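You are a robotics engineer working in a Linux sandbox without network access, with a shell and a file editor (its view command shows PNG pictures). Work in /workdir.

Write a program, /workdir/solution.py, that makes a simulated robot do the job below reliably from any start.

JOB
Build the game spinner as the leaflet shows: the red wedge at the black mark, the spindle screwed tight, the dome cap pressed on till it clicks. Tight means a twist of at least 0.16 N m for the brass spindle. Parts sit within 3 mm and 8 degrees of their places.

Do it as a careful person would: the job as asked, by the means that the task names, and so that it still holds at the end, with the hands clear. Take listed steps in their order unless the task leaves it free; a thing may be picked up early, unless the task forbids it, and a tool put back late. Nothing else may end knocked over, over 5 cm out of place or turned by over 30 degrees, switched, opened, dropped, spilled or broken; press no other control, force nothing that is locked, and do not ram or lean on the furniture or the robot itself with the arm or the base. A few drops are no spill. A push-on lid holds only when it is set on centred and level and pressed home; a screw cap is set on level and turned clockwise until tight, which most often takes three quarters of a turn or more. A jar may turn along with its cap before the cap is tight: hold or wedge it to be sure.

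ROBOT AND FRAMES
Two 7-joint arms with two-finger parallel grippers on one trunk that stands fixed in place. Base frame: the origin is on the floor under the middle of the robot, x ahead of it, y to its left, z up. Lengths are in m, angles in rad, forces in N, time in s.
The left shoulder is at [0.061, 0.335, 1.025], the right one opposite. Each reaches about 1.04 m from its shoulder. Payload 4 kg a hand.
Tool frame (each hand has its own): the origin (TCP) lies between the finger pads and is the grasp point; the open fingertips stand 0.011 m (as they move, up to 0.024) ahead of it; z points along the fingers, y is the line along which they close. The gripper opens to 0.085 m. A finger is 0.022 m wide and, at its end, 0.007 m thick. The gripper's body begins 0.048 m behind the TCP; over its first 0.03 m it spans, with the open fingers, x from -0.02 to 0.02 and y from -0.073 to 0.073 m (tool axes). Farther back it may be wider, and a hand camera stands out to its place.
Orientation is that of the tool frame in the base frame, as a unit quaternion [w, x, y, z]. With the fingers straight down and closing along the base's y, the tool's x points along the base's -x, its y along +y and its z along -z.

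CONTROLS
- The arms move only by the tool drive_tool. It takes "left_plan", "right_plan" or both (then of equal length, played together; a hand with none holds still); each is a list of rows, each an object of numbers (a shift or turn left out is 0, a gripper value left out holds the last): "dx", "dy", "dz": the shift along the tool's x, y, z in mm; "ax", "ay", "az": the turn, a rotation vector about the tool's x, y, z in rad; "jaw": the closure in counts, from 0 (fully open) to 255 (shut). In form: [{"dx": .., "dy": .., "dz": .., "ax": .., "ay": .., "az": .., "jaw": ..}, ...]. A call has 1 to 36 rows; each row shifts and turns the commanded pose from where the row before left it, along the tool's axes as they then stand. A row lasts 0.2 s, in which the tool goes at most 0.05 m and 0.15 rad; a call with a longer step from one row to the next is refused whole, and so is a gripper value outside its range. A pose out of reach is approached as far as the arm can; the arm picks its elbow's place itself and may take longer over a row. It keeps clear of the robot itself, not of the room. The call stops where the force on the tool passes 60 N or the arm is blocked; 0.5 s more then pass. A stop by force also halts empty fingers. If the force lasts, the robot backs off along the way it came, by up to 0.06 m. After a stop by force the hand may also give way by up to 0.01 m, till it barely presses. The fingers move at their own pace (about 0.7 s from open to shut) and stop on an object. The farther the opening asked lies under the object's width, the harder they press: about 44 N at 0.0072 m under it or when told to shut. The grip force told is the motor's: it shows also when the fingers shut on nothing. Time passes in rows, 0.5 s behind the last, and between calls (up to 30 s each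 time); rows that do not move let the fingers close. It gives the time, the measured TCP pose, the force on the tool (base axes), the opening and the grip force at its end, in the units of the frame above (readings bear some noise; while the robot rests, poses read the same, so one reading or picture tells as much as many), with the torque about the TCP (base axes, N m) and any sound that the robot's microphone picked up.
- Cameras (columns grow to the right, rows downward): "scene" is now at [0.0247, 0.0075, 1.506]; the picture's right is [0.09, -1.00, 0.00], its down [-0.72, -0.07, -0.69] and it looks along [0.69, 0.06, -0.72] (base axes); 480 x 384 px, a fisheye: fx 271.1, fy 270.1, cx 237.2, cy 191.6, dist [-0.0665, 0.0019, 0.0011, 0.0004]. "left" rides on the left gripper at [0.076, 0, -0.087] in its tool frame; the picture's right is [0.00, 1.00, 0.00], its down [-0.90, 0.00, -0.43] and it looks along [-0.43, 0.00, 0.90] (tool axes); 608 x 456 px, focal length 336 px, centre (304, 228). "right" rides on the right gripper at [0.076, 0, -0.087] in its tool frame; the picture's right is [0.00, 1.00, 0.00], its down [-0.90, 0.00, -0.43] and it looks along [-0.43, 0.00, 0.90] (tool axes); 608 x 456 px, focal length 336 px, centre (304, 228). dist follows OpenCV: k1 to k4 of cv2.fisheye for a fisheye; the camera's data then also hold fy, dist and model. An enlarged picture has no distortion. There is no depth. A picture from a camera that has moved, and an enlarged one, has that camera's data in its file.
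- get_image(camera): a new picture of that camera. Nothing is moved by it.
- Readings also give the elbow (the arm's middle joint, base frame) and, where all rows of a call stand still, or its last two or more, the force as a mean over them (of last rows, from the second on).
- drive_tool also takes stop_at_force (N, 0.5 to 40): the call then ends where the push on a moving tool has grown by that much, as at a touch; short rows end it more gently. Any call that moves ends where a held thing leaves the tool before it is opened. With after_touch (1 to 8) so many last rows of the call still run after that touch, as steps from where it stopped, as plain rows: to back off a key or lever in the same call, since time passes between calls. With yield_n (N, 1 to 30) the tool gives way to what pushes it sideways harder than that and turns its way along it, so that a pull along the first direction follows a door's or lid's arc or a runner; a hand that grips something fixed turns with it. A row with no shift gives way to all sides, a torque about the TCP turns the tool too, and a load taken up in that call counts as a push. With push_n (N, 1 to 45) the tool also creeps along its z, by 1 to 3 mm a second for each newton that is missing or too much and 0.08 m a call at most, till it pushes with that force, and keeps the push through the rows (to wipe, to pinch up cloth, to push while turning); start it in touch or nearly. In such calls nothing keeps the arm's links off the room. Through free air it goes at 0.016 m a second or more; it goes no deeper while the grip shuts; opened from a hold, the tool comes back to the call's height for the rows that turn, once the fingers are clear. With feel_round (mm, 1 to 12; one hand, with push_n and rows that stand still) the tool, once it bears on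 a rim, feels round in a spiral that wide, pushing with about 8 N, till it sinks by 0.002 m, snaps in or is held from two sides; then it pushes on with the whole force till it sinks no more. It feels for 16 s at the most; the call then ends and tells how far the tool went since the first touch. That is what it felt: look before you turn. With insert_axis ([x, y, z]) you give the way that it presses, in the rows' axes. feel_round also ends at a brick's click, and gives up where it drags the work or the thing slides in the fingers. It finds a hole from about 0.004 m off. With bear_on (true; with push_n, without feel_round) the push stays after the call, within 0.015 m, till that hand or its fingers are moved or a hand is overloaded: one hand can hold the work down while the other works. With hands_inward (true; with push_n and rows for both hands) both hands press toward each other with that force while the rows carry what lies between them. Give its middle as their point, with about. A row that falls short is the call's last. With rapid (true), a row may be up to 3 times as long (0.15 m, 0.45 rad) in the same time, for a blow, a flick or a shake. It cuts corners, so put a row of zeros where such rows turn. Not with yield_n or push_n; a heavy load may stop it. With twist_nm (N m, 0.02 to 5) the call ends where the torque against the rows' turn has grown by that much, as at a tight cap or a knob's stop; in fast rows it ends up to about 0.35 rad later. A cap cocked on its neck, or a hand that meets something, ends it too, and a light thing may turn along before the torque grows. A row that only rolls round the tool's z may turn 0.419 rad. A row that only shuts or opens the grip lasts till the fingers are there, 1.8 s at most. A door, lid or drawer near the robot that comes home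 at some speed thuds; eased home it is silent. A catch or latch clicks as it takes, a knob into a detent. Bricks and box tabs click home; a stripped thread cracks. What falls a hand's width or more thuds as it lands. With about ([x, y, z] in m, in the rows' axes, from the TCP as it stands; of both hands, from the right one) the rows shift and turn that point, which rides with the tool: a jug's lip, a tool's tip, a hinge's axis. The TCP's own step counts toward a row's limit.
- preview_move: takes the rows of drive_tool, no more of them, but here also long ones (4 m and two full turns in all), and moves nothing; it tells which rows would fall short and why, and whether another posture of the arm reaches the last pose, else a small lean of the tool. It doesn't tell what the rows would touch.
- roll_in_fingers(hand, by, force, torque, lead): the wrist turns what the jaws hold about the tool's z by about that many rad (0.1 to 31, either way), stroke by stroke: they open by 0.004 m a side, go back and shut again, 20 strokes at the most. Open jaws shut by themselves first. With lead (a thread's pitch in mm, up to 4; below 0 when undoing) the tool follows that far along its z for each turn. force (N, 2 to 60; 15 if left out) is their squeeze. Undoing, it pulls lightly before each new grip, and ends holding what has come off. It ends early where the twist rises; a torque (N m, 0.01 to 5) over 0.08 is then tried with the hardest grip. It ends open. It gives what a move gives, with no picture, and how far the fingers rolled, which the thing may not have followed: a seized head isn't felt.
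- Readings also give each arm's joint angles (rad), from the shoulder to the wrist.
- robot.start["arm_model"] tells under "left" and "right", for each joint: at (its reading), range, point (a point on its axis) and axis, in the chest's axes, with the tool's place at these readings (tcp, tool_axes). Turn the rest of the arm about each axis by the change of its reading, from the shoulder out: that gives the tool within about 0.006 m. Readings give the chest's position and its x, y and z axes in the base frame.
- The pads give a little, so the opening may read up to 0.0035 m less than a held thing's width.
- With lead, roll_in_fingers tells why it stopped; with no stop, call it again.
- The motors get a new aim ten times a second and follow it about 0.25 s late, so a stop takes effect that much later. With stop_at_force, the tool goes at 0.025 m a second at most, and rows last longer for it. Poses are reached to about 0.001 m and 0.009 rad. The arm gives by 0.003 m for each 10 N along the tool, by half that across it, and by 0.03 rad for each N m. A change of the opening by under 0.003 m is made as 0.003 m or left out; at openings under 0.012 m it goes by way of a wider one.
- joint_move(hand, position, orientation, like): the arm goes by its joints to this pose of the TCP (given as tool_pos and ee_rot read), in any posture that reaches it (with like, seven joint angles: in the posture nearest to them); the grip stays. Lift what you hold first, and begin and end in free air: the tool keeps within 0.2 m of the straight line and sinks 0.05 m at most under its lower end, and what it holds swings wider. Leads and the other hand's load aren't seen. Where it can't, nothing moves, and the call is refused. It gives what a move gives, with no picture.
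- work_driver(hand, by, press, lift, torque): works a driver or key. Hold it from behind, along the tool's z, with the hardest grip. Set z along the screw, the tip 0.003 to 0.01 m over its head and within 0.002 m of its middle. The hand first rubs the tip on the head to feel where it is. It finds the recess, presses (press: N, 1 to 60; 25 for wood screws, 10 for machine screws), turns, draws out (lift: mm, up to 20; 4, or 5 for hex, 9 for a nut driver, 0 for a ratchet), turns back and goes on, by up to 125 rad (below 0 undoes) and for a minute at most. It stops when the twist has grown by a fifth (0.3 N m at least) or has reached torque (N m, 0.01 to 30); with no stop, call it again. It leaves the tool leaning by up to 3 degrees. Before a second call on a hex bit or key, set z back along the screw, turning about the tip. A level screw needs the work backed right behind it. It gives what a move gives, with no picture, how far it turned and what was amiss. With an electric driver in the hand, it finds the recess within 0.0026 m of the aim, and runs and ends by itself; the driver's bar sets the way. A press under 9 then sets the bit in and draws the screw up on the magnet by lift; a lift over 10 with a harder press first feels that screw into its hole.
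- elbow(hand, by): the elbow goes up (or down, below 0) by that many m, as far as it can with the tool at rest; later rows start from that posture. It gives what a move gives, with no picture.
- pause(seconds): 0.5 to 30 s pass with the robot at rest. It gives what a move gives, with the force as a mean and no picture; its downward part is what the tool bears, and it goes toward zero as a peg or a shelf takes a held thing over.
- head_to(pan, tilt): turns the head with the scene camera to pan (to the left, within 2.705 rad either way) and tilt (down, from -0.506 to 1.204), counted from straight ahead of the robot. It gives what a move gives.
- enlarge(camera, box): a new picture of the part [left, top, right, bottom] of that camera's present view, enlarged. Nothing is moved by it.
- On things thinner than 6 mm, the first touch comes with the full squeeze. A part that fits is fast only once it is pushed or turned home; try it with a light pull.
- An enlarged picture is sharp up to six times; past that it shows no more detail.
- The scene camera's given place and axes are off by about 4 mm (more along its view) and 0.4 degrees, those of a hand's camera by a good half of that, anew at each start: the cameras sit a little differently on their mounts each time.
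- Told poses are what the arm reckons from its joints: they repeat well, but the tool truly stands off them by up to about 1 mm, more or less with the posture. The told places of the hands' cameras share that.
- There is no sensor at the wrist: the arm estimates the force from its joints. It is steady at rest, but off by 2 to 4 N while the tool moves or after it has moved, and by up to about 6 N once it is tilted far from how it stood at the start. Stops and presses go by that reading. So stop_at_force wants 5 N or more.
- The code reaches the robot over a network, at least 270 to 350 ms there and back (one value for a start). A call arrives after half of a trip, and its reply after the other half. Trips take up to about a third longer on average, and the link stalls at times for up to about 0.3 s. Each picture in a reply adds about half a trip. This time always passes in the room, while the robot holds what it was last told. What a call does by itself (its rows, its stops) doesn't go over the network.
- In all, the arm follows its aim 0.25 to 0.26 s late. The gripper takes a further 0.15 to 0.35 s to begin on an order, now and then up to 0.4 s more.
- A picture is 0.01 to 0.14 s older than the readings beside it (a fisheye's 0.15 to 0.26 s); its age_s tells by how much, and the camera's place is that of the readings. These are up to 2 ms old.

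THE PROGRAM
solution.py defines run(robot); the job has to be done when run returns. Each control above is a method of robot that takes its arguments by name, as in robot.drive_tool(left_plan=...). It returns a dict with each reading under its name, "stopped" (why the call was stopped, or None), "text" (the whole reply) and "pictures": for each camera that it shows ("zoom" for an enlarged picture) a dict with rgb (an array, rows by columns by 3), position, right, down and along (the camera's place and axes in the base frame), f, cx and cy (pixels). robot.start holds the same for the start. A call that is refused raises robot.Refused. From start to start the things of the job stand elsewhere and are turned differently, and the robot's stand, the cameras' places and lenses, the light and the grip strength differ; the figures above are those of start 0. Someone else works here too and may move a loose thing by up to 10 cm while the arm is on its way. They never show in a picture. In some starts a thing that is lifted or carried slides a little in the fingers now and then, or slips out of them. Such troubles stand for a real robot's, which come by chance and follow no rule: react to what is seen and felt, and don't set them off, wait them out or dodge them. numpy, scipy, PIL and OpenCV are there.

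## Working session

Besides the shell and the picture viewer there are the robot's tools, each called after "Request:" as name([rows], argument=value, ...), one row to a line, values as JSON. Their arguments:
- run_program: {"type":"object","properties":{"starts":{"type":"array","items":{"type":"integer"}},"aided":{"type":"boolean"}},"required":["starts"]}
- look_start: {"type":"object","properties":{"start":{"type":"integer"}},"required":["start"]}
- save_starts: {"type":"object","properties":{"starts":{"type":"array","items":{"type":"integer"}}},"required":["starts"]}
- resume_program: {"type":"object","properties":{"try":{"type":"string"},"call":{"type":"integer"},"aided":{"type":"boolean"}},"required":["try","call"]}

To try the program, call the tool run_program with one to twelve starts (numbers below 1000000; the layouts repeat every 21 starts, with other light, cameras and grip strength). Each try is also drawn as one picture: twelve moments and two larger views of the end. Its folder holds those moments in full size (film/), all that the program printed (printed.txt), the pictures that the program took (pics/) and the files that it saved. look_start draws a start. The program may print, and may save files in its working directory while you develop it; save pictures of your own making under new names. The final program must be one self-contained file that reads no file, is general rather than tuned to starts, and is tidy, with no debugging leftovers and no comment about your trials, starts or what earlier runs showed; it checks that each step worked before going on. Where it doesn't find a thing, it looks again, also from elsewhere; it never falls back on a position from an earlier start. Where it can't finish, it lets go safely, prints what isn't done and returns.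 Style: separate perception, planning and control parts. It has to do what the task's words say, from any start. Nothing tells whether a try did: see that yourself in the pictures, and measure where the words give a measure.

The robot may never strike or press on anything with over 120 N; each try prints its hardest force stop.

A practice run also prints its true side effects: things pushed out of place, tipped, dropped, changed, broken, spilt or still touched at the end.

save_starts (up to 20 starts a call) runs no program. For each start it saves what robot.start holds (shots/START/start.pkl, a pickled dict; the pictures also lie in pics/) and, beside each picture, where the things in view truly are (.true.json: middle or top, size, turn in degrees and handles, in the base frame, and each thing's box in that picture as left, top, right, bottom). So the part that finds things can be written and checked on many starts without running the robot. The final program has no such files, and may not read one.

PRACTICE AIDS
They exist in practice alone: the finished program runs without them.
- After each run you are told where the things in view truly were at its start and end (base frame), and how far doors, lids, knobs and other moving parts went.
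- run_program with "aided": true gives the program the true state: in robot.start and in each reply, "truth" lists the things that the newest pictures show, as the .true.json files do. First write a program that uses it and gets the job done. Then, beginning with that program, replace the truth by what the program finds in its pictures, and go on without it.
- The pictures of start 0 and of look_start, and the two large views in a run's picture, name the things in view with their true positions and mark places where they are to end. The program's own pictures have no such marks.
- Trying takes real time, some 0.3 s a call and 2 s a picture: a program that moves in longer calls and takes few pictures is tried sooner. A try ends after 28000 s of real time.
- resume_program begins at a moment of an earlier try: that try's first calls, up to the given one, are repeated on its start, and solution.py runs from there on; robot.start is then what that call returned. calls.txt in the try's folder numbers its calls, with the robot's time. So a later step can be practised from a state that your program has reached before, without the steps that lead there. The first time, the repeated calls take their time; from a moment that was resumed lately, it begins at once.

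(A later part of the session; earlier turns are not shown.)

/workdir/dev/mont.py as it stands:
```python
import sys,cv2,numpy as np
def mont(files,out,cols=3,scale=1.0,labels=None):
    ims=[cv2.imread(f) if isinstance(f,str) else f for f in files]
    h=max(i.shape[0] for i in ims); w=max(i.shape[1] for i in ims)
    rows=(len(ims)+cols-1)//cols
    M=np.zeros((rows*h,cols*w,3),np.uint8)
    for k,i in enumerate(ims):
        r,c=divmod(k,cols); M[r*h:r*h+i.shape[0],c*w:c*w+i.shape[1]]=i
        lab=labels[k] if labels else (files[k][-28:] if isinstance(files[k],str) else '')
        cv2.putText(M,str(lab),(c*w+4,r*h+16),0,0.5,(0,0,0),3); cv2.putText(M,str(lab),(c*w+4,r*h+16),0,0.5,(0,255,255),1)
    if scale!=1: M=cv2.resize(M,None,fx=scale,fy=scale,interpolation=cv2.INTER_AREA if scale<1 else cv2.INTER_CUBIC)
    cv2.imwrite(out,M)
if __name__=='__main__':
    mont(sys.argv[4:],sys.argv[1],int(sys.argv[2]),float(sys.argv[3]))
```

```bash
cd /workdir; cat runs/006_start1/printed.txt | cut -c1-170 | head -52
```

```text
go err mm [ 0.8 -0.6 -0.3] mrad [ 4.2  1.4 -5.7] [-0.002, 0.709, 0.705, 0.001] F [1.0, 2.8, -0.6]
dx 0.250 err mm [ 0.2 -0.5  0.4] mrad [ 2.8  0.  -1.4] [-0.001, 0.708, 0.707, 0.001] F [1.8, 0.7, 0.3]
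dx 0.500 err mm [-0.4  0.4  0.1] mrad [ 2.8  0.  -1.4] [-0.001, 0.708, 0.707, 0.001] F [1.1, 0.2, 1.9]
dx 0.750 err mm [-0.3  0.3  0.2] mrad [ 2.8  0.  -1.4] [-0.001, 0.708, 0.707, 0.001] F [1.1, 0.2, 2.1]
dx 1.000 err mm [-0.3  0.3  0.2] mrad [ 2.8  0.  -1.4] [-0.001, 0.708, 0.707, 0.001] F [1.1, 0.2, 2.1]
dx 1.250 err mm [-0.3  0.2  0.2] mrad [ 2.8  0.  -1.4] [-0.001, 0.708, 0.707, 0.001] F [1.2, 0.3, 2.0]
dx 1.500 err mm [0.8 1.1 0.2] mrad [ 2.8  0.  -1.4] [-0.001, 0.708, 0.707, 0.001] F [2.0, 0.2, -0.3]
dx 1.750 err mm [0.1 1.9 0.2] mrad [ 2.8  0.  -1.4] [-0.001, 0.708, 0.707, 0.001] F [0.3, 0.0, 1.1]
dx 2.000 err mm [0.2 1.7 0.3] mrad [ 2.8  0.  -1.4] [-0.001, 0.708, 0.707, 0.001] F [0.5, -0.1, 1.0]
dx 2.250 err mm [0.1 1.8 0.2] mrad [ 2.8  0.  -1.4] [-0.001, 0.708, 0.707, 0.001] F [0.5, -0.1, 1.1]
dx 2.500 err mm [0.2 1.8 0.3] mrad [ 2.8  0.  -1.4] [-0.001, 0.708, 0.707, 0.001] F [0.5, -0.1, 1.1]
dx 2.750 err mm [0.1 1.8 0.3] mrad [ 2.8  0.  -1.4] [-0.001, 0.708, 0.707, 0.001] F [0.4, -0.1, 1.0]
dx 3.000 err mm [0.2 1.8 0.3] mrad [ 2.8  0.  -1.4] [-0.001, 0.708, 0.707, 0.001] F [0.5, -0.1, 1.1]
dx 3.250 err mm [-0.5  2.7  0.1] mrad [ 2.8  0.  -1.4] [-0.001, 0.708, 0.707, 0.001] F [0.7, -0.6, -0.4]
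dx 3.500 err mm [-0.4  2.6  0.2] mrad [ 2.8  0.  -1.4] [-0.001, 0.708, 0.707, 0.001] F [0.7, -0.6, -0.5]
dx 3.750 err mm [-0.4  2.5  0.2] mrad [ 2.8  0.  -1.4] [-0.001, 0.708, 0.707, 0.001] F [0.6, -0.8, -0.4]
dx 4.000 err mm [-0.4  2.6  0.2] mrad [ 2.8  0.  -1.4] [-0.001, 0.708, 0.707, 0.001] F [0.7, -0.6, -0.4]
back err mm [ 0.4 -0.9  0.4] mrad [ 2.8  0.  -1.4] [-0.001, 0.708, 0.707, 0.001] F [0.0, 0.9, -0.2]
dy 0.250 err mm [ 0.3 -0.8  0.2] mrad [ 2.8  0.  -1.4] [-0.001, 0.708, 0.707, 0.001] F [-0.1, 0.7, -0.2]
dy 0.500 err mm [ 0.3 -0.8  0.3] mrad [ 2.8  0.  -1.4] [-0.001, 0.708, 0.707, 0.001] F [-0.1, 0.9, -0.3]
dy 0.750 err mm [ 0.3 -0.8  0.3] mrad [ 2.8  0.  -1.4] [-0.001, 0.708, 0.707, 0.001] F [-0.1, 0.8, -0.3]
dy 1.000 err mm [ 0.3 -0.8  0.3] mrad [ 2.8  0.  -1.4] [-0.001, 0.708, 0.707, 0.001] F [-0.1, 0.7, -0.1]
dy 1.250 err mm [ 0.3 -0.8  0.3] mrad [ 2.8  0.  -1.4] [-0.001, 0.708, 0.707, 0.001] F [0.1, 0.8, -0.2]
dy 1.500 err mm [ 1.7 -1.3  0.2] mrad [ 2.8  0.  -1.4] [-0.001, 0.708, 0.707, 0.001] F [0.4, 0.6, 0.2]
dy 1.750 err mm [ 1.7 -1.2  0.3] mrad [ 2.8  0.  -1.4] [-0.001, 0.708, 0.707, 0.001] F [0.5, 0.8, 0.4]
dy 2.000 err mm [ 1.7 -1.2  0.3] mrad [ 2.8  0.  -1.4] [-0.001, 0.708, 0.707, 0.001] F [0.3, 0.8, 0.2]
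dy 2.250 err mm [ 1.7 -1.2  0.3] mrad [ 2.8  0.  -1.4] [-0.001, 0.708, 0.707, 0.001] F [0.6, 0.7, 0.4]
dy 2.500 err mm [ 1.7 -1.2  0.3] mrad [ 2.8  0.  -1.4] [-0.001, 0.708, 0.707, 0.001] F [0.6, 0.8, 0.3]
dy 2.750 err mm [ 2.7 -0.7  0.4] mrad [ 2.8  0.  -1.4] [-0.001, 0.708, 0.707, 0.001] F [0.2, -0.1, -0.1]
dy 3.000 err mm [ 2.7 -0.6  0.3] mrad [ 2.8  0.  -1.4] [-0.001, 0.708, 0.707, 0.001] F [0.3, 0.1, -0.6]
dy 3.250 err mm [ 2.7 -0.7  0.3] mrad [ 2.8  0.  -1.4] [-0.001, 0.708, 0.707, 0.001] F [0.5, 0.2, -0.7]
dy 3.500 err mm [ 2.7 -0.7  0.3] mrad [ 2.8  0.  -1.4] [-0.001, 0.708, 0.707, 0.001] F [0.5, 0.2, -0.4]
dy 3.750 err mm [ 2.7 -0.7  0.3] mrad [ 2.8  0.  -1.4] [-0.001, 0.708, 0.707, 0.001] F [0.4, 0.2, -0.5]
dy 4.000 err mm [ 2.7 -0.7  0.3] mrad [ 2.8  0.  -1.4] [-0.001, 0.708, 0.707, 0.001] F [0.4, 0.2, -0.5]
back err mm [-0.5 -1.2  0.4] mrad [ 1.4 -1.4 -1.4] [0.0, 0.708, 0.707, 0.001] F [1.5, 1.1, 0.8]
dz 0.250 err mm [-0.4 -1.2  0.2] mrad [ 2.8  0.  -1.4] [-0.001, 0.708, 0.707, 0.001] F [1.6, 1.0, 1.0]
dz 0.500 err mm [-0.3 -1.2  0.3] mrad [ 2.8  0.  -1.4] [-0.001, 0.708, 0.707, 0.001] F [1.5, 1.3, 0.8]
dz 0.750 err mm [-0.6 -1.1 -0.8] mrad [ 2.8  0.  -1.4] [-0.001, 0.708, 0.707, 0.001] F [0.5, -0.8, 0.2]
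dz 1.000 err mm [-0.5 -1.1 -0.6] mrad [ 2.8  0.  -1.4] [-0.001, 0.708, 0.707, 0.001] F [0.4, -0.5, 0.5]
dz 1.250 err mm [-0.5 -1.1 -0.6] mrad [ 2.8  0.  -1.4] [-0.001, 0.708, 0.707, 0.001] F [0.5, -0.5, 0.5]
dz 1.500 err mm [-0.5 -1.1 -0.6] mrad [ 2.8  0.  -1.4] [-0.001, 0.708, 0.707, 0.001] F [0.4, -0.6, 0.3]
dz 1.750 err mm [-0.5 -1.1 -0.6] mrad [ 2.8  0.  -1.4] [-0.001, 0.708, 0.707, 0.001] F [0.5, -0.6, 0.5]
dz 2.000 err mm [-0.5 -1.3 -1.8] mrad [ 2.8  0.  -1.4] [-0.001, 0.708, 0.707, 0.001] F [1.9, -0.2, 0.5]
dz 2.250 err mm [-0.4 -1.3 -1.7] mrad [ 2.8  0.  -1.4] [-0.001, 0.708, 0.707, 0.001] F [1.9, -0.2, 0.7]
dz 2.500 err mm [-0.4 -1.3 -1.7] mrad [ 2.8  0.  -1.4] [-0.001, 0.708, 0.707, 0.001] F [1.9, -0.1, 0.7]
dz 2.750 err mm [-0.4 -1.3 -1.7] mrad [ 2.8  0.  -1.4] [-0.001, 0.708, 0.707, 0.001] F [1.8, -0.1, 0.6]
dz 3.000 err mm [-0.4 -1.3 -1.7] mrad [ 2.8  0.  -1.4] [-0.001, 0.708, 0.707, 0.001] F [1.8, -0.1, 0.7]
dz 3.250 err mm [-0.6 -1.2 -2.8] mrad [ 2.8  0.  -1.4] [-0.001, 0.708, 0.707, 0.001] F [1.5, -0.3, 1.3]
dz 3.500 err mm [-0.4 -1.2 -2.7] mrad [ 2.8  0.  -1.4] [-0.001, 0.708, 0.707, 0.001] F [1.6, -0.2, 1.2]
dz 3.750 err mm [-0.4 -1.2 -2.7] mrad [ 2.8  0.  -1.4] [-0.001, 0.708, 0.707, 0.001] F [1.3, -0.1, 1.2]
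dz 4.000 err mm [-0.4 -1.2 -2.7] mrad [ 2.8  0.  -1.4] [-0.001, 0.708, 0.707, 0.001] F [1.4, 0.0, 1.1]
back err mm [-0.5 -1.2  1. ] mrad [ 1.4 -1.4 -1.4] [0.0, 0.708, 0.707, 0.001] F [1.3, 1.4, -1.0]
```

```bash
mkdir -p /workdir/dev/src; cd /workdir/dev; cat > src/a_head.py <<'E'
import cv2
import numpy as np
from scipy.spatial.transform import Rotation

MM = 1e-3
X, Y, Z = np.eye(3)


# --------------------------------------------------------------------------------------
# Geometry
# --------------------------------------------------------------------------------------

def unit(v):
    v = np.asarray(v, float)
    return v / np.maximum(np.linalg.norm(v, axis=-1, keepdims=True), 1e-12)


def flat(v):
    return np.array([v[0], v[1], 0.0])


def heading(angle):
    return np.array([np.cos(angle), np.sin(angle), 0.0])


def azimuth(v):
    return float(np.arctan2(v[1], v[0]))


def wrap(angle):
    return (angle + np.pi) % (2 * np.pi) - np.pi


def between(a, b):
    return float(np.arccos(np.clip(unit(a) @ unit(b), -1, 1)))


def turn(vector):
    return cv2.Rodrigues(np.asarray(vector, float))[0]


def turn_vector(matrix):
    return Rotation.from_matrix(matrix).as_rotvec()


def swing(a, b):
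    """The shortest turn that takes direction a to direction b."""
    axis = np.cross(a, b)
    if np.linalg.norm(axis) < 1e-9:
        axis = np.cross(a, X if abs(unit(a)[0]) < 0.9 else Y)
    return turn(unit(axis) * between(a, b))


class Pose:
    """A rigid placement: p is the origin, the columns of R are the axes."""

    def __init__(self, p=(0, 0, 0), R=np.eye(3)):
        self.p, self.R = np.array(p, float), np.array(R, float)

    def __matmul__(self, other):
        return Pose(self.p + self.R @ other.p, self.R @ other.R)

    def __call__(self, points):
        return np.asarray(points, float) @ self.R.T + self.p

    def inverse(self):
        return Pose(-self.R.T @ self.p, self.R.T)

    def shifted(self, by):
        return Pose(self.p + by, self.R)

    def turned(self, matrix, about):
        return Pose(about + matrix @ (self.p - about), matrix @ self.R)

    x = property(lambda self: self.R[:, 0])
    y = property(lambda self: self.R[:, 1])
    z = property(lambda self: self.R[:, 2])
    yaw = property(lambda self: azimuth(self.x))
    tilt = property(lambda self: between(self.z, Z))

E
cat > src/k_kin.py <<'E'

# --------------------------------------------------------------------------------------
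# The robot's build
# --------------------------------------------------------------------------------------

SHOULDER = np.array([0.061, 0.335, 1.025])
UPPER_ARM, FOREARM, HAND = 0.4208, 0.3143, 0.3095
FINGERS_DOWN = np.diag([-1.0, 1.0, -1.0])
FULL_OPENING = 0.0853
CAMERA_PITCH = np.arctan2(0.4303, 0.9027)
CAMERA_MOUNT = Pose([0.0758, 0, -0.0865], turn(-CAMERA_PITCH * Y) @ turn(np.pi / 2 * Z))


def tool_axes(yaw, lean=0.0):
    """Fingers down, then leaning by `lean` towards the heading `yaw`; the camera trails."""
    return turn(yaw * Z) @ turn(-lean * Y) @ FINGERS_DOWN


def fingertip_reach(opening):
    """How far the fingertips stand ahead of the TCP."""
    return np.sqrt(0.0571 ** 2 - (opening / 2 - 0.0053) ** 2) - 0.0329


def arm_posture(tool):
    """Shoulder-to-wrist distance and the three wrist angles of the left arm, elbow up."""
    to_wrist = tool.p - HAND * tool.z - SHOULDER
    stretch = np.linalg.norm(to_wrist)
    across = unit(np.cross(Z, to_wrist))
    cosine = (FOREARM ** 2 + stretch ** 2 - UPPER_ARM ** 2) / (2 * FOREARM * stretch)
    forearm = turn(across * np.arccos(np.clip(cosine, -1, 1))) @ unit(to_wrist)
    hinge = unit(np.cross(forearm, tool.z))
    twist = np.arctan2(np.cross(across, hinge) @ forearm, across @ hinge)
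    roll = np.arctan2(np.cross(hinge, -tool.y) @ tool.z, hinge @ -tool.y)
    return stretch, twist, between(forearm, tool.z), roll


def ease_of_reach(tool):
    """Above zero where the arm holds this pose; 1 where it is well away from every limit."""
    stretch, twist, bend, roll = arm_posture(tool)
    return min((0.722 - stretch) / 0.02, (stretch - 0.262) / 0.03, (1.9 - abs(twist)) / 0.6,
               (1.98 - bend) / 0.15, (bend - 0.2) / 0.2, (2.98 - abs(roll)) / 0.25, 1.0)


def sweep(start, end, start_roll):
    """Poses along the straight way, turning the way round that the wrist's roll allows."""
    tilts = [turn_vector(swing(-Z, pose.z)) for pose in (start, end)]
    yaws = [azimuth(-turn(-tilt) @ pose.x) for tilt, pose in zip(tilts, (start, end))]

    def at(share, spin):
        tilt = turn(tilts[0] + share * (tilts[1] - tilts[0]))
        return Pose(start.p + share * (end.p - start.p), tilt @ tool_axes(yaws[0] + share * spin))

    spin = wrap(yaws[1] - yaws[0])
    rolls = np.unwrap([start_roll] + [arm_posture(at(s, spin))[3] for s in np.linspace(0, 1, 13)])
    if abs(rolls[-1]) > np.pi + 0.05:
        spin += 2 * np.pi * np.sign(rolls[-1])
    return lambda share: at(share, spin), np.hypot(spin, np.linalg.norm(tilts[1] - tilts[0]))

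E
cat > src/m_arm0.py <<'E'

class Arm:
    def __init__(self, robot, side):
        self.robot, self.side = robot, side
        self.read(robot.start)
        self.aim = self.pose

    def read(self, reply):
        w, x, y, z = reply[self.side + "_ee_rot"]
        self.pose = Pose(reply[self.side + "_tool_pos"], Rotation.from_quat([x, y, z, w]).as_matrix())
        self.opening = reply[self.side + "_opening"]
        self.force = np.array(reply[self.side + "_ft_force"])
        self.torque = np.array(reply[self.side + "_wrist_torque"])
        self.roll = reply[self.side + "_joint angles"][6]
        self.reply = reply
        return reply

    def drive(self, poses, jaw=None, **options):
        for first in range(0, len(poses), 36):
            rows = []
            for pose in poses[first:first + 36]:
                step = self.aim.inverse() @ pose
                row = dict(zip(("dx", "dy", "dz", "ax", "ay", "az"),
                               map(float, [*step.p / MM, *turn_vector(step.R)])))
                rows.append(row if jaw is None else {**row, "jaw": jaw})
                self.aim = pose
            reply = self.read(self.robot.drive_tool(**{self.side + "_plan": rows}, **options))
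            self.follow_reading()
            if reply["stopped"]:
                break
        return reply

    def follow_reading(self):
        miss = self.pose.p - self.aim.p
        twist = turn_vector(self.pose.R @ self.aim.R.T)
        self.aim = Pose(self.aim.p + miss - 0.8 * np.clip(miss, -0.7 * MM, 0.7 * MM),
                        turn(twist - 0.8 * np.clip(twist, -0.007, 0.007)) @ self.aim.R)

    def move(self, goal, step=0.04, jaw=None, **options):
        path, angle = sweep(self.aim, goal, self.roll)
        count = int(max(1, np.ceil(np.linalg.norm(goal.p - self.aim.p) / step), np.ceil(angle / 0.135)))
        return self.drive([path((i + 1) / count) for i in range(count)], jaw, **options)

    def travel(self, goal, height, jaw=None):
        if self.aim.p[2] < height - 0.005:
            self.move(Pose([*self.aim.p[:2], height], self.aim.R))
        self.move(Pose([*goal.p[:2], max(height, goal.p[2])], goal.R), jaw=jaw)
        return self.move(goal)

E
cat > devlog.py <<'E'

# ---- development harness ----
import pickle as _pk, traceback as _tb
class _Rec:
    def __init__(s, robot):
        s._r = robot; s.start = robot.start; s.Refused = robot.Refused; s.n = 0
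        s.log = [(0, 'start', {}, s._strip(robot.start))]
    def _strip(s, r):
        r = dict(r); r['pictures'] = {k: {a: b for a, b in v.items() if a != 'rgb'} for k, v in r.get('pictures', {}).items()}
        return r
    def __getattr__(s, name):
        def call(**k):
            s.n += 1
            r = getattr(s._r, name)(**k)
            s.log.append((s.n, name, k, s._strip(r)))
            return r
        return call
    def note(s, tag, data=None): s.log.append((s.n, 'note', tag, data))
_run = run
def run(robot):
    rec = _Rec(robot); globals()['REC'] = rec
    try: _run(rec)
    except Exception: _tb.print_exc(); print(_tb.format_exc())
    finally: _pk.dump(rec.log, open('log.pkl', 'wb'))
E
cat > exp_survey.py <<'E'
def camera_pose(point, dist, yaw, pitch):
    R = tool_axes(yaw, pitch - CAMERA_PITCH)
    along = (Pose(R=R) @ CAMERA_MOUNT).z
    return Pose(np.array(point) - dist * along - R @ CAMERA_MOUNT.p, R)
def run(robot):
    L = Arm(robot, 'left'); Rr = Arm(robot, 'right')
    th = {t['name']: t for t in robot.start['truth']}
    b = th['spinner base']; yaw = np.radians(b['yaw'] + 90)
    hub = np.array(b['centre']) + 0.01 * heading(yaw)
    p = Rr.aim.p.copy(); goal = np.array([0.40, -0.30, 1.12])
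    Rr.drive([Pose(p + (goal - p) * (i + 1) / 10, Rr.aim.R) for i in range(10)])
    def shot(tag, pose, box=None):
        r = L.travel(pose, 0.9)
        print(tag, round(ease_of_reach(pose), 2), np.round(arm_posture(pose), 2), r['left_joint angles'], np.round((L.pose.p - pose.p) * 1000, 1), r['stopped'])
        robot.note(tag)
        robot.get_image(camera='left') if box is None else robot.enlarge(camera='left', box=box)
    shot('leaf', camera_pose(hub + [0.2, 0.0, 0.02], 0.36, -0.15, 0.85), [154, 80, 454, 305])
    shot('back', camera_pose(hub + [0.07, 0.0, -0.02], 0.33, -0.3, 0.42))
    for k, (yw, pitch, d) in enumerate([(-0.5, 0.6, 0.27), (-1.6, 0.44, 0.25), (-3.1, 0.25, 0.24), (-4.7, 0.44, 0.25), (-5.8, 0.3, 0.22)]):
        shot('cal%d' % k, camera_pose(hub, d, yw, pitch))
    shot('front', camera_pose(hub + [-0.23, -0.1, -0.03], 0.42, -6.0, 0.1))
    shot('board', camera_pose(hub + [-0.03, 0, -0.03], 0.5, -6.0, 0.35))
E
cat > build.sh <<'E'
#!/bin/bash
cd /workdir/dev; cat "$@" > ../solution.py
E
chmod +x build.sh; ./build.sh src/a_head.py src/k_kin.py src/m_arm0.py exp_survey.py devlog.py; cd ..; python3 - <<'E'
from solution import *
import pickle
for s in range(4):
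    st=pickle.load(open(f'shots/{s}/start.pkl','rb'))
    class Rb: start=st
    a=Arm(Rb,'left'); print(np.round(arm_posture(a.pose),3),st['left_joint angles'], (a.pose@CAMERA_MOUNT).R.round(3).T.tolist(), st['pictures']['left']['down'])
for hx in (0.605,0.725):
  hub=np.array([hx,0.37,0.783])
  for p in [camera_pose(hub + [0.2, 0.0, 0.02], 0.36, -0.15, 0.85),camera_pose(hub + [0.07, 0.0, -0.02], 0.33, -0.3, 0.42)]+[camera_pose(hub, d, yw, pitch) for (yw, pitch, d) in [(-0.5, 0.6, 0.27), (-1.6, 0.44, 0.25), (-3.1, 0.25, 0.24), (-4.7, 0.44, 0.25), (-5.8, 0.3, 0.22)]]+[camera_pose(hub + [-0.23, -0.1, -0.03], 0.42, -6.0, 0.1),camera_pose(hub + [-0.03, 0, -0.03], 0.5, -6.0, 0.35)]:
    print(p.p.round(3),round(ease_of_reach(p),2),np.round(arm_posture(p),2))
E
```

```text
[ 0.566  0.004  1.482 -2.952] [0.22, 0.279, 0.588, 1.41, -0.152, 1.497, -2.782] [[-0.0, 1.0, 0.004], [0.903, -0.002, 0.43], [0.43, 0.004, -0.903]] [ 0.9028 -0.0012  0.43  ]
[ 0.589  0.     1.551 -2.562] [-0.185, 0.321, 0.602, 1.302, -0.18, 1.571, -2.379] [[-0.0, 1.0, -0.0], [0.903, 0.0, 0.43], [0.43, 0.0, -0.903]] [9.025e-01 9.000e-04 4.309e-01]
[ 0.572  0.     1.52  -2.661] [-0.052, 0.271, 0.606, 1.382, -0.154, 1.534, -2.494] [[0.002, 1.0, -0.0], [0.903, -0.002, 0.43], [0.43, -0.001, -0.903]] [ 9.024e-01 -8.000e-04  4.308e-01]
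[ 0.553  0.     1.475 -2.882] [0.349, 0.258, 0.834, 1.47, -0.19, 1.497, -2.66] [[-0.0, 1.0, -0.0], [0.903, 0.0, 0.43], [0.43, 0.0, -0.903]] [9.030e-01 7.000e-04 4.296e-01]
[0.64  0.395 0.991] 1.0 [ 0.53 -0.18  0.76 -2.72]
[0.617 0.388 0.976] 0.9 [ 0.62  0.01  1.37 -2.75]
[0.549 0.401 0.932] 1.0 [ 0.5  -0.13  0.91 -2.37]
[0.606 0.401 0.922] 1.0 [ 0.59  0.01  1.16 -1.43]
[0.607 0.37  0.916] 1.0 [ 0.52 -0.01  0.83  0.03]
[0.605 0.339 0.922] 1.0 [ 0.58 -0.01  1.16  1.57]
[0.603 0.369 0.897] 0.84 [ 0.61 -0.06  1.3   2.77]
[0.375 0.27  1.064] 0.79 [ 0.53 -0.12  1.65  2.78]
[0.475 0.341 1.129] 0.37 [ 0.6  -0.02  1.7   2.89]
[0.76  0.395 0.991] 0.71 [ 0.64 -0.13  0.97 -2.8 ]
[0.737 0.388 0.976] -0.54 [ 0.73  0.01  1.87 -2.76]
[0.669 0.401 0.932] 1.0 [ 0.61 -0.11  1.11 -2.44]
[0.726 0.401 0.922] 1.0 [ 0.7   0.    1.51 -1.45]
[0.727 0.37  0.916] 1.0 [ 0.64 -0.    1.07  0.01]
[0.725 0.339 0.922] 1.0 [ 0.7  -0.    1.49  1.57]
[0.723 0.369 0.897] -0.18 [ 0.73 -0.06  1.77  2.73]
[0.495 0.27  1.064] 0.79 [ 0.63 -0.12  1.81  2.78]
[0.595 0.341 1.129] 0.39 [ 0.7  -0.03  1.92  2.88]
```

```bash
cd /workdir/dev; sed -i 's/0.33, -0.3, 0.42))/0.31, -0.3, 0.55))/; s/(-5.8, 0.3, 0.22)/(-5.8, 0.42, 0.22)/; s/        print(tag, round/        if r["stopped"] or np.linalg.norm(L.pose.p-pose.p)>0.003: print(tag, round/' exp_survey.py; ./build.sh src/a_head.py src/k_kin.py src/m_arm0.py exp_survey.py devlog.py
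```

```text
(no output)
```

Request:
run_program(starts=[0,7,12,16,19,20], aided=true)

```text
start 0: the program ran to its end; ended at 39 s after 28 calls; force stops 0; side effects: none; picture: runs/007_start0/film.png
truly, at the start (base frame, m): spinner base middle [0.695, 0.37, 0.783], turned -90.0 degrees; red game wedge middle [0.687, 0.542, 0.774], turned -90.0 degrees; teal game wedge middle [0.792, 0.198, 0.774], turned -90.0 degrees; yellow game wedge middle [0.687, 0.102, 0.774], turned -90.0 degrees; purple game wedge middle [0.792, 0.638, 0.774], turned -90.0 degrees; green game wedge middle [0.792, 0.102, 0.774], turned -90.0 degrees; pink game wedge middle [0.687, 0.198, 0.774], turned -90.0 degrees; blue game wedge middle [0.792, 0.542, 0.774], turned -90.0 degrees; orange game wedge middle [0.687, 0.638, 0.774], turned -90.0 degrees; nylon bush middle [0.534, 0.342, 0.762], turned -178.0 degrees; spinner arrow middle [0.58, 0.592, 0.767], turned -90.0 degrees; top collar middle [0.485, 0.187, 0.754], turned 148.0 degrees; brass spindle middle [0.58, 0.22, 0.795], turned -90.0 degrees; dome cap middle [0.388, 0.279, 0.76], turned 130.0 degrees; spinner board middle [0.69, 0.37, 0.755], turned -90.0 degrees
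truly, at the end (base frame, m): spinner base middle [0.695, 0.37, 0.783], turned -90.0 degrees; red game wedge middle [0.687, 0.542, 0.774], turned -90.0 degrees; teal game wedge middle [0.792, 0.198, 0.774], turned -90.0 degrees; yellow game wedge middle [0.687, 0.102, 0.774], turned -90.0 degrees; purple game wedge middle [0.792, 0.638, 0.774], turned -90.0 degrees; green game wedge middle [0.792, 0.102, 0.774], turned -90.0 degrees; pink game wedge middle [0.687, 0.198, 0.774], turned -90.0 degrees; blue game wedge middle [0.792, 0.542, 0.774], turned -90.0 degrees; orange game wedge middle [0.687, 0.638, 0.774], turned -90.0 degrees; nylon bush middle [0.534, 0.342, 0.762], turned -178.0 degrees; spinner arrow middle [0.58, 0.592, 0.767], turned -90.0 degrees; top collar middle [0.485, 0.187, 0.754], turned 148.0 degrees; brass spindle middle [0.58, 0.22, 0.795], turned -90.0 degrees; dome cap middle [0.388, 0.279, 0.76], turned 130.0 degrees; spinner board middle [0.69, 0.37, 0.755], turned -90.0 degrees

start 7: the program ran to its end; ended at 39 s after 28 calls; force stops 0; side effects: none; picture: runs/007_start7/film.png
truly, at the start (base frame, m): spinner base middle [0.662, 0.365, 0.783], turned -91.0 degrees; red game wedge middle [0.658, 0.537, 0.774], turned -91.0 degrees; teal game wedge middle [0.754, 0.19, 0.774], turned -91.0 degrees; yellow game wedge middle [0.647, 0.097, 0.774], turned -91.0 degrees; purple game wedge middle [0.766, 0.63, 0.774], turned -91.0 degrees; green game wedge middle [0.752, 0.094, 0.774], turned -91.0 degrees; pink game wedge middle [0.649, 0.193, 0.774], turned -91.0 degrees; blue game wedge middle [0.763, 0.534, 0.774], turned -91.0 degrees; orange game wedge middle [0.661, 0.633, 0.774], turned -91.0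 degrees; nylon bush middle [0.512, 0.338, 0.766], turned 40.0 degrees; spinner arrow middle [0.552, 0.589, 0.767], turned -91.0 degrees; top collar middle [0.435, 0.378, 0.754], turned 13.0 degrees; brass spindle middle [0.449, 0.213, 0.763], turned -126.0 degrees; dome cap middle [0.379, 0.101, 0.76], turned 3.0 degrees; spinner board middle [0.657, 0.365, 0.755], turned -91.0 degrees; spinner leaflet middle [0.934, 0.37, 0.883], turned -90.0 degrees
truly, at the end (base frame, m): spinner base middle [0.662, 0.365, 0.783], turned -91.0 degrees; red game wedge middle [0.658, 0.537, 0.774], turned -91.0 degrees; teal game wedge middle [0.754, 0.19, 0.774], turned -91.0 degrees; yellow game wedge middle [0.647, 0.097, 0.774], turned -91.0 degrees; purple game wedge middle [0.766, 0.63, 0.774], turned -91.0 degrees; green game wedge middle [0.752, 0.094, 0.774], turned -91.0 degrees; pink game wedge middle [0.649, 0.193, 0.774], turned -91.0 degrees; blue game wedge middle [0.763, 0.534, 0.774], turned -91.0 degrees; orange game wedge middle [0.661, 0.633, 0.774], turned -91.0 degrees; nylon bush middle [0.512, 0.338, 0.766], turned 40.0 degrees; spinner arrow middle [0.552, 0.589, 0.767], turned -91.0 degrees; top collar middle [0.435, 0.378, 0.754], turned 13.0 degrees; brass spindle middle [0.449, 0.213, 0.763], turned -126.0 degrees; dome cap middle [0.379, 0.101, 0.76], turned 3.0 degrees; spinner board middle [0.657, 0.365, 0.755], turned -91.0 degrees

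start 12: the program ran to its end; ended at 38 s after 28 calls; force stops 0; side effects: none; picture: runs/007_start12/film.png
truly, at the start (base frame, m): spinner base middle [0.645, 0.37, 0.783], turned -90.0 degrees; red game wedge middle [0.637, 0.542, 0.774], turned -90.0 degrees; teal game wedge middle [0.742, 0.198, 0.774], turned -90.0 degrees; yellow game wedge middle [0.637, 0.102, 0.774], turned -90.0 degrees; purple game wedge middle [0.742, 0.638, 0.774], turned -90.0 degrees; green game wedge middle [0.742, 0.102, 0.774], turned -90.0 degrees; pink game wedge middle [0.637, 0.198, 0.774], turned -90.0 degrees; blue game wedge middle [0.742, 0.542, 0.774], turned -90.0 degrees; orange game wedge middle [0.637, 0.638, 0.774], turned -90.0 degrees; nylon bush middle [0.797, 0.312, 0.761], turned 69.0 degrees; spinner arrow middle [0.53, 0.592, 0.767], turned -90.0 degrees; top collar middle [0.53, 0.125, 0.765], turned -90.0 degrees; brass spindle middle [0.439, 0.245, 0.763], turned 52.0 degrees; dome cap middle [0.343, 0.246, 0.76], turned -112.0 degrees; spinner board middle [0.64, 0.37, 0.755], turned -90.0 degrees
truly, at the end (base frame, m): spinner base middle [0.645, 0.37, 0.783], turned -90.0 degrees; red game wedge middle [0.637, 0.542, 0.774], turned -90.0 degrees; teal game wedge middle [0.742, 0.198, 0.774], turned -90.0 degrees; yellow game wedge middle [0.637, 0.102, 0.774], turned -90.0 degrees; purple game wedge middle [0.742, 0.638, 0.774], turned -90.0 degrees; green game wedge middle [0.742, 0.102, 0.774], turned -90.0 degrees; pink game wedge middle [0.637, 0.198, 0.774], turned -90.0 degrees; blue game wedge middle [0.742, 0.542, 0.774], turned -90.0 degrees; orange game wedge middle [0.637, 0.638, 0.774], turned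 -90.0 degrees; nylon bush middle [0.797, 0.312, 0.761], turned 69.0 degrees; spinner arrow middle [0.53, 0.592, 0.767], turned -90.0 degrees; top collar middle [0.53, 0.125, 0.765], turned -90.0 degrees; brass spindle middle [0.439, 0.245, 0.763], turned 52.0 degrees; dome cap middle [0.343, 0.246, 0.76], turned -112.0 degrees; spinner board middle [0.64, 0.37, 0.755], turned -90.0 degrees

start 16: the program ran to its end; ended at 39 s after 28 calls; force stops 0; side effects: none; picture: runs/007_start16/film.png
truly, at the start (base frame, m): spinner base middle [0.595, 0.37, 0.783], turned -90.0 degrees; red game wedge middle [0.587, 0.542, 0.774], turned -90.0 degrees; teal game wedge middle [0.692, 0.198, 0.774], turned -90.0 degrees; yellow game wedge middle [0.587, 0.102, 0.774], turned -90.0 degrees; purple game wedge middle [0.692, 0.638, 0.774], turned -90.0 degrees; green game wedge middle [0.692, 0.102, 0.774], turned -90.0 degrees; pink game wedge middle [0.587, 0.198, 0.774], turned -90.0 degrees; blue game wedge middle [0.692, 0.542, 0.774], turned -90.0 degrees; orange game wedge middle [0.587, 0.638, 0.774], turned -90.0 degrees; nylon bush middle [0.388, 0.373, 0.755], turned 101.0 degrees; spinner arrow middle [0.48, 0.592, 0.767], turned -90.0 degrees; top collar middle [0.43, 0.355, 0.76], turned 87.0 degrees; brass spindle middle [0.434, 0.291, 0.765], turned -150.0 degrees; dome cap middle [0.295, 0.249, 0.76], turned 177.0 degrees; spinner board middle [0.59, 0.37, 0.755], turned -90.0 degrees
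truly, at the end (base frame, m): spinner base middle [0.595, 0.37, 0.783], turned -90.0 degrees; red game wedge middle [0.587, 0.542, 0.774], turned -90.0 degrees; teal game wedge middle [0.692, 0.198, 0.774], turned -90.0 degrees; yellow game wedge middle [0.587, 0.102, 0.774], turned -90.0 degrees; purple game wedge middle [0.692, 0.638, 0.774], turned -90.0 degrees; green game wedge middle [0.692, 0.102, 0.774], turned -90.0 degrees; pink game wedge middle [0.587, 0.198, 0.774], turned -90.0 degrees; blue game wedge middle [0.692, 0.542, 0.774], turned -90.0 degrees; orange game wedge middle [0.587, 0.638, 0.774], turned -90.0 degrees; nylon bush middle [0.388, 0.373, 0.755], turned 101.0 degrees; spinner arrow middle [0.48, 0.592, 0.767], turned -90.0 degrees; top collar middle [0.43, 0.355, 0.76], turned 87.0 degrees; brass spindle middle [0.434, 0.291, 0.765], turned -150.0 degrees; dome cap middle [0.295, 0.249, 0.76], turned 177.0 degrees; spinner board middle [0.59, 0.37, 0.755], turned -90.0 degrees

start 19: the program ran to its end; ended at 43 s after 28 calls; force stops 0; side effects: none; picture: runs/007_start19/film.png
truly, at the start (base frame, m): spinner base middle [0.645, 0.37, 0.783], turned -90.0 degrees; red game wedge middle [0.601, 0.54, 0.774], turned -11.0 degrees; teal game wedge middle [0.742, 0.198, 0.774], turned -90.0 degrees; yellow game wedge middle [0.637, 0.102, 0.774], turned -90.0 degrees; purple game wedge middle [0.742, 0.638, 0.774], turned -90.0 degrees; green game wedge middle [0.742, 0.102, 0.774], turned -90.0 degrees; pink game wedge middle [0.637, 0.198, 0.774], turned -90.0 degrees; blue game wedge middle [0.742, 0.542, 0.774], turned -90.0 degrees; orange game wedge middle [0.637, 0.638, 0.774], turned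 -90.0 degrees; spinner arrow middle [0.53, 0.592, 0.767], turned -90.0 degrees; top collar middle [0.458, 0.15, 0.754], turned -29.0 degrees; brass spindle middle [0.433, 0.243, 0.763], turned 136.0 degrees; dome cap middle [0.53, 0.079, 0.771], turned -90.0 degrees; spinner board middle [0.64, 0.37, 0.755], turned -90.0 degrees
truly, at the end (base frame, m): spinner base middle [0.645, 0.37, 0.783], turned -90.0 degrees; red game wedge middle [0.601, 0.54, 0.774], turned -11.0 degrees; teal game wedge middle [0.742, 0.198, 0.774], turned -90.0 degrees; yellow game wedge middle [0.637, 0.102, 0.774], turned -90.0 degrees; purple game wedge middle [0.742, 0.638, 0.774], turned -90.0 degrees; green game wedge middle [0.742, 0.102, 0.774], turned -90.0 degrees; pink game wedge middle [0.637, 0.198, 0.774], turned -90.0 degrees; blue game wedge middle [0.742, 0.542, 0.774], turned -90.0 degrees; orange game wedge middle [0.637, 0.638, 0.774], turned -90.0 degrees; nylon bush middle [0.805, 0.286, 0.755], turned -86.0 degrees; spinner arrow middle [0.53, 0.592, 0.767], turned -90.0 degrees; top collar middle [0.458, 0.15, 0.754], turned -29.0 degrees; brass spindle middle [0.433, 0.243, 0.763], turned 136.0 degrees; dome cap middle [0.53, 0.079, 0.771], turned -90.0 degrees; spinner board middle [0.64, 0.37, 0.755], turned -90.0 degrees

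start 20: the program ran to its end; ended at 41 s after 28 calls; force stops 0; side effects: none; picture: runs/007_start20/film.png
truly, at the start (base frame, m): spinner base middle [0.715, 0.364, 0.783], turned -88.0 degrees; red game wedge middle [0.703, 0.536, 0.774], turned -88.0 degrees; teal game wedge middle [0.817, 0.195, 0.774], turned -88.0 degrees; yellow game wedge middle [0.714, 0.096, 0.774], turned -88.0 degrees; purple game wedge middle [0.805, 0.635, 0.774], turned -88.0 degrees; green game wedge middle [0.819, 0.099, 0.774], turned -88.0 degrees; pink game wedge middle [0.712, 0.192, 0.774], turned -88.0 degrees; blue game wedge middle [0.8, 0.54, 0.774], turned 165.0 degrees; orange game wedge middle [0.7, 0.632, 0.774], turned -88.0 degrees; nylon bush middle [0.5, 0.437, 0.755], turned 129.0 degrees; spinner arrow middle [0.594, 0.583, 0.767], turned -88.0 degrees; top collar middle [0.388, 0.206, 0.754], turned 82.0 degrees; brass spindle middle [0.55, 0.284, 0.774], turned 157.0 degrees; dome cap middle [0.608, 0.07, 0.771], turned -88.0 degrees; spinner board middle [0.71, 0.364, 0.755], turned -88.0 degrees
truly, at the end (base frame, m): spinner base middle [0.715, 0.364, 0.783], turned -88.0 degrees; red game wedge middle [0.703, 0.536, 0.774], turned -88.0 degrees; teal game wedge middle [0.817, 0.195, 0.774], turned -88.0 degrees; yellow game wedge middle [0.714, 0.096, 0.774], turned -88.0 degrees; purple game wedge middle [0.805, 0.635, 0.774], turned -88.0 degrees; green game wedge middle [0.819, 0.099, 0.774], turned -88.0 degrees; pink game wedge middle [0.712, 0.192, 0.774], turned -88.0 degrees; blue game wedge middle [0.8, 0.54, 0.774], turned 165.0 degrees; orange game wedge middle [0.7, 0.632, 0.774], turned -88.0 degrees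; nylon bush middle [0.5, 0.437, 0.755], turned 129.0 degrees; spinner arrow middle [0.594, 0.583, 0.767], turned -88.0 degrees; brass spindle middle [0.55, 0.284, 0.774], turned 157.0 degrees; dome cap middle [0.608, 0.07, 0.771], turned -88.0 degrees; spinner board middle [0.71, 0.364, 0.755], turned -88.0 degrees
```

```bash
cd /workdir; ls runs; ls runs/*start19/pics; python3 dev/mont.py dev/m.png 3 1 $(ls runs/*start19/pics/*.png | tail -9)
```

```text
003_start0
004_start0
005_start1
006_start1
007_start0
007_start12
007_start16
007_start19
007_start20
007_start7
000_left.json
000_left.png
000_right.json
000_right.png
000_scene.json
000_scene.png
005_zoom.json
005_zoom.png
009_left.json
009_left.png
012_left.json
012_left.png
016_left.json
016_left.png
020_left.json
020_left.png
024_left.json
024_left.png
028_left.json
028_left.png
032_left.json
032_left.png
035_left.json
035_left.png
```

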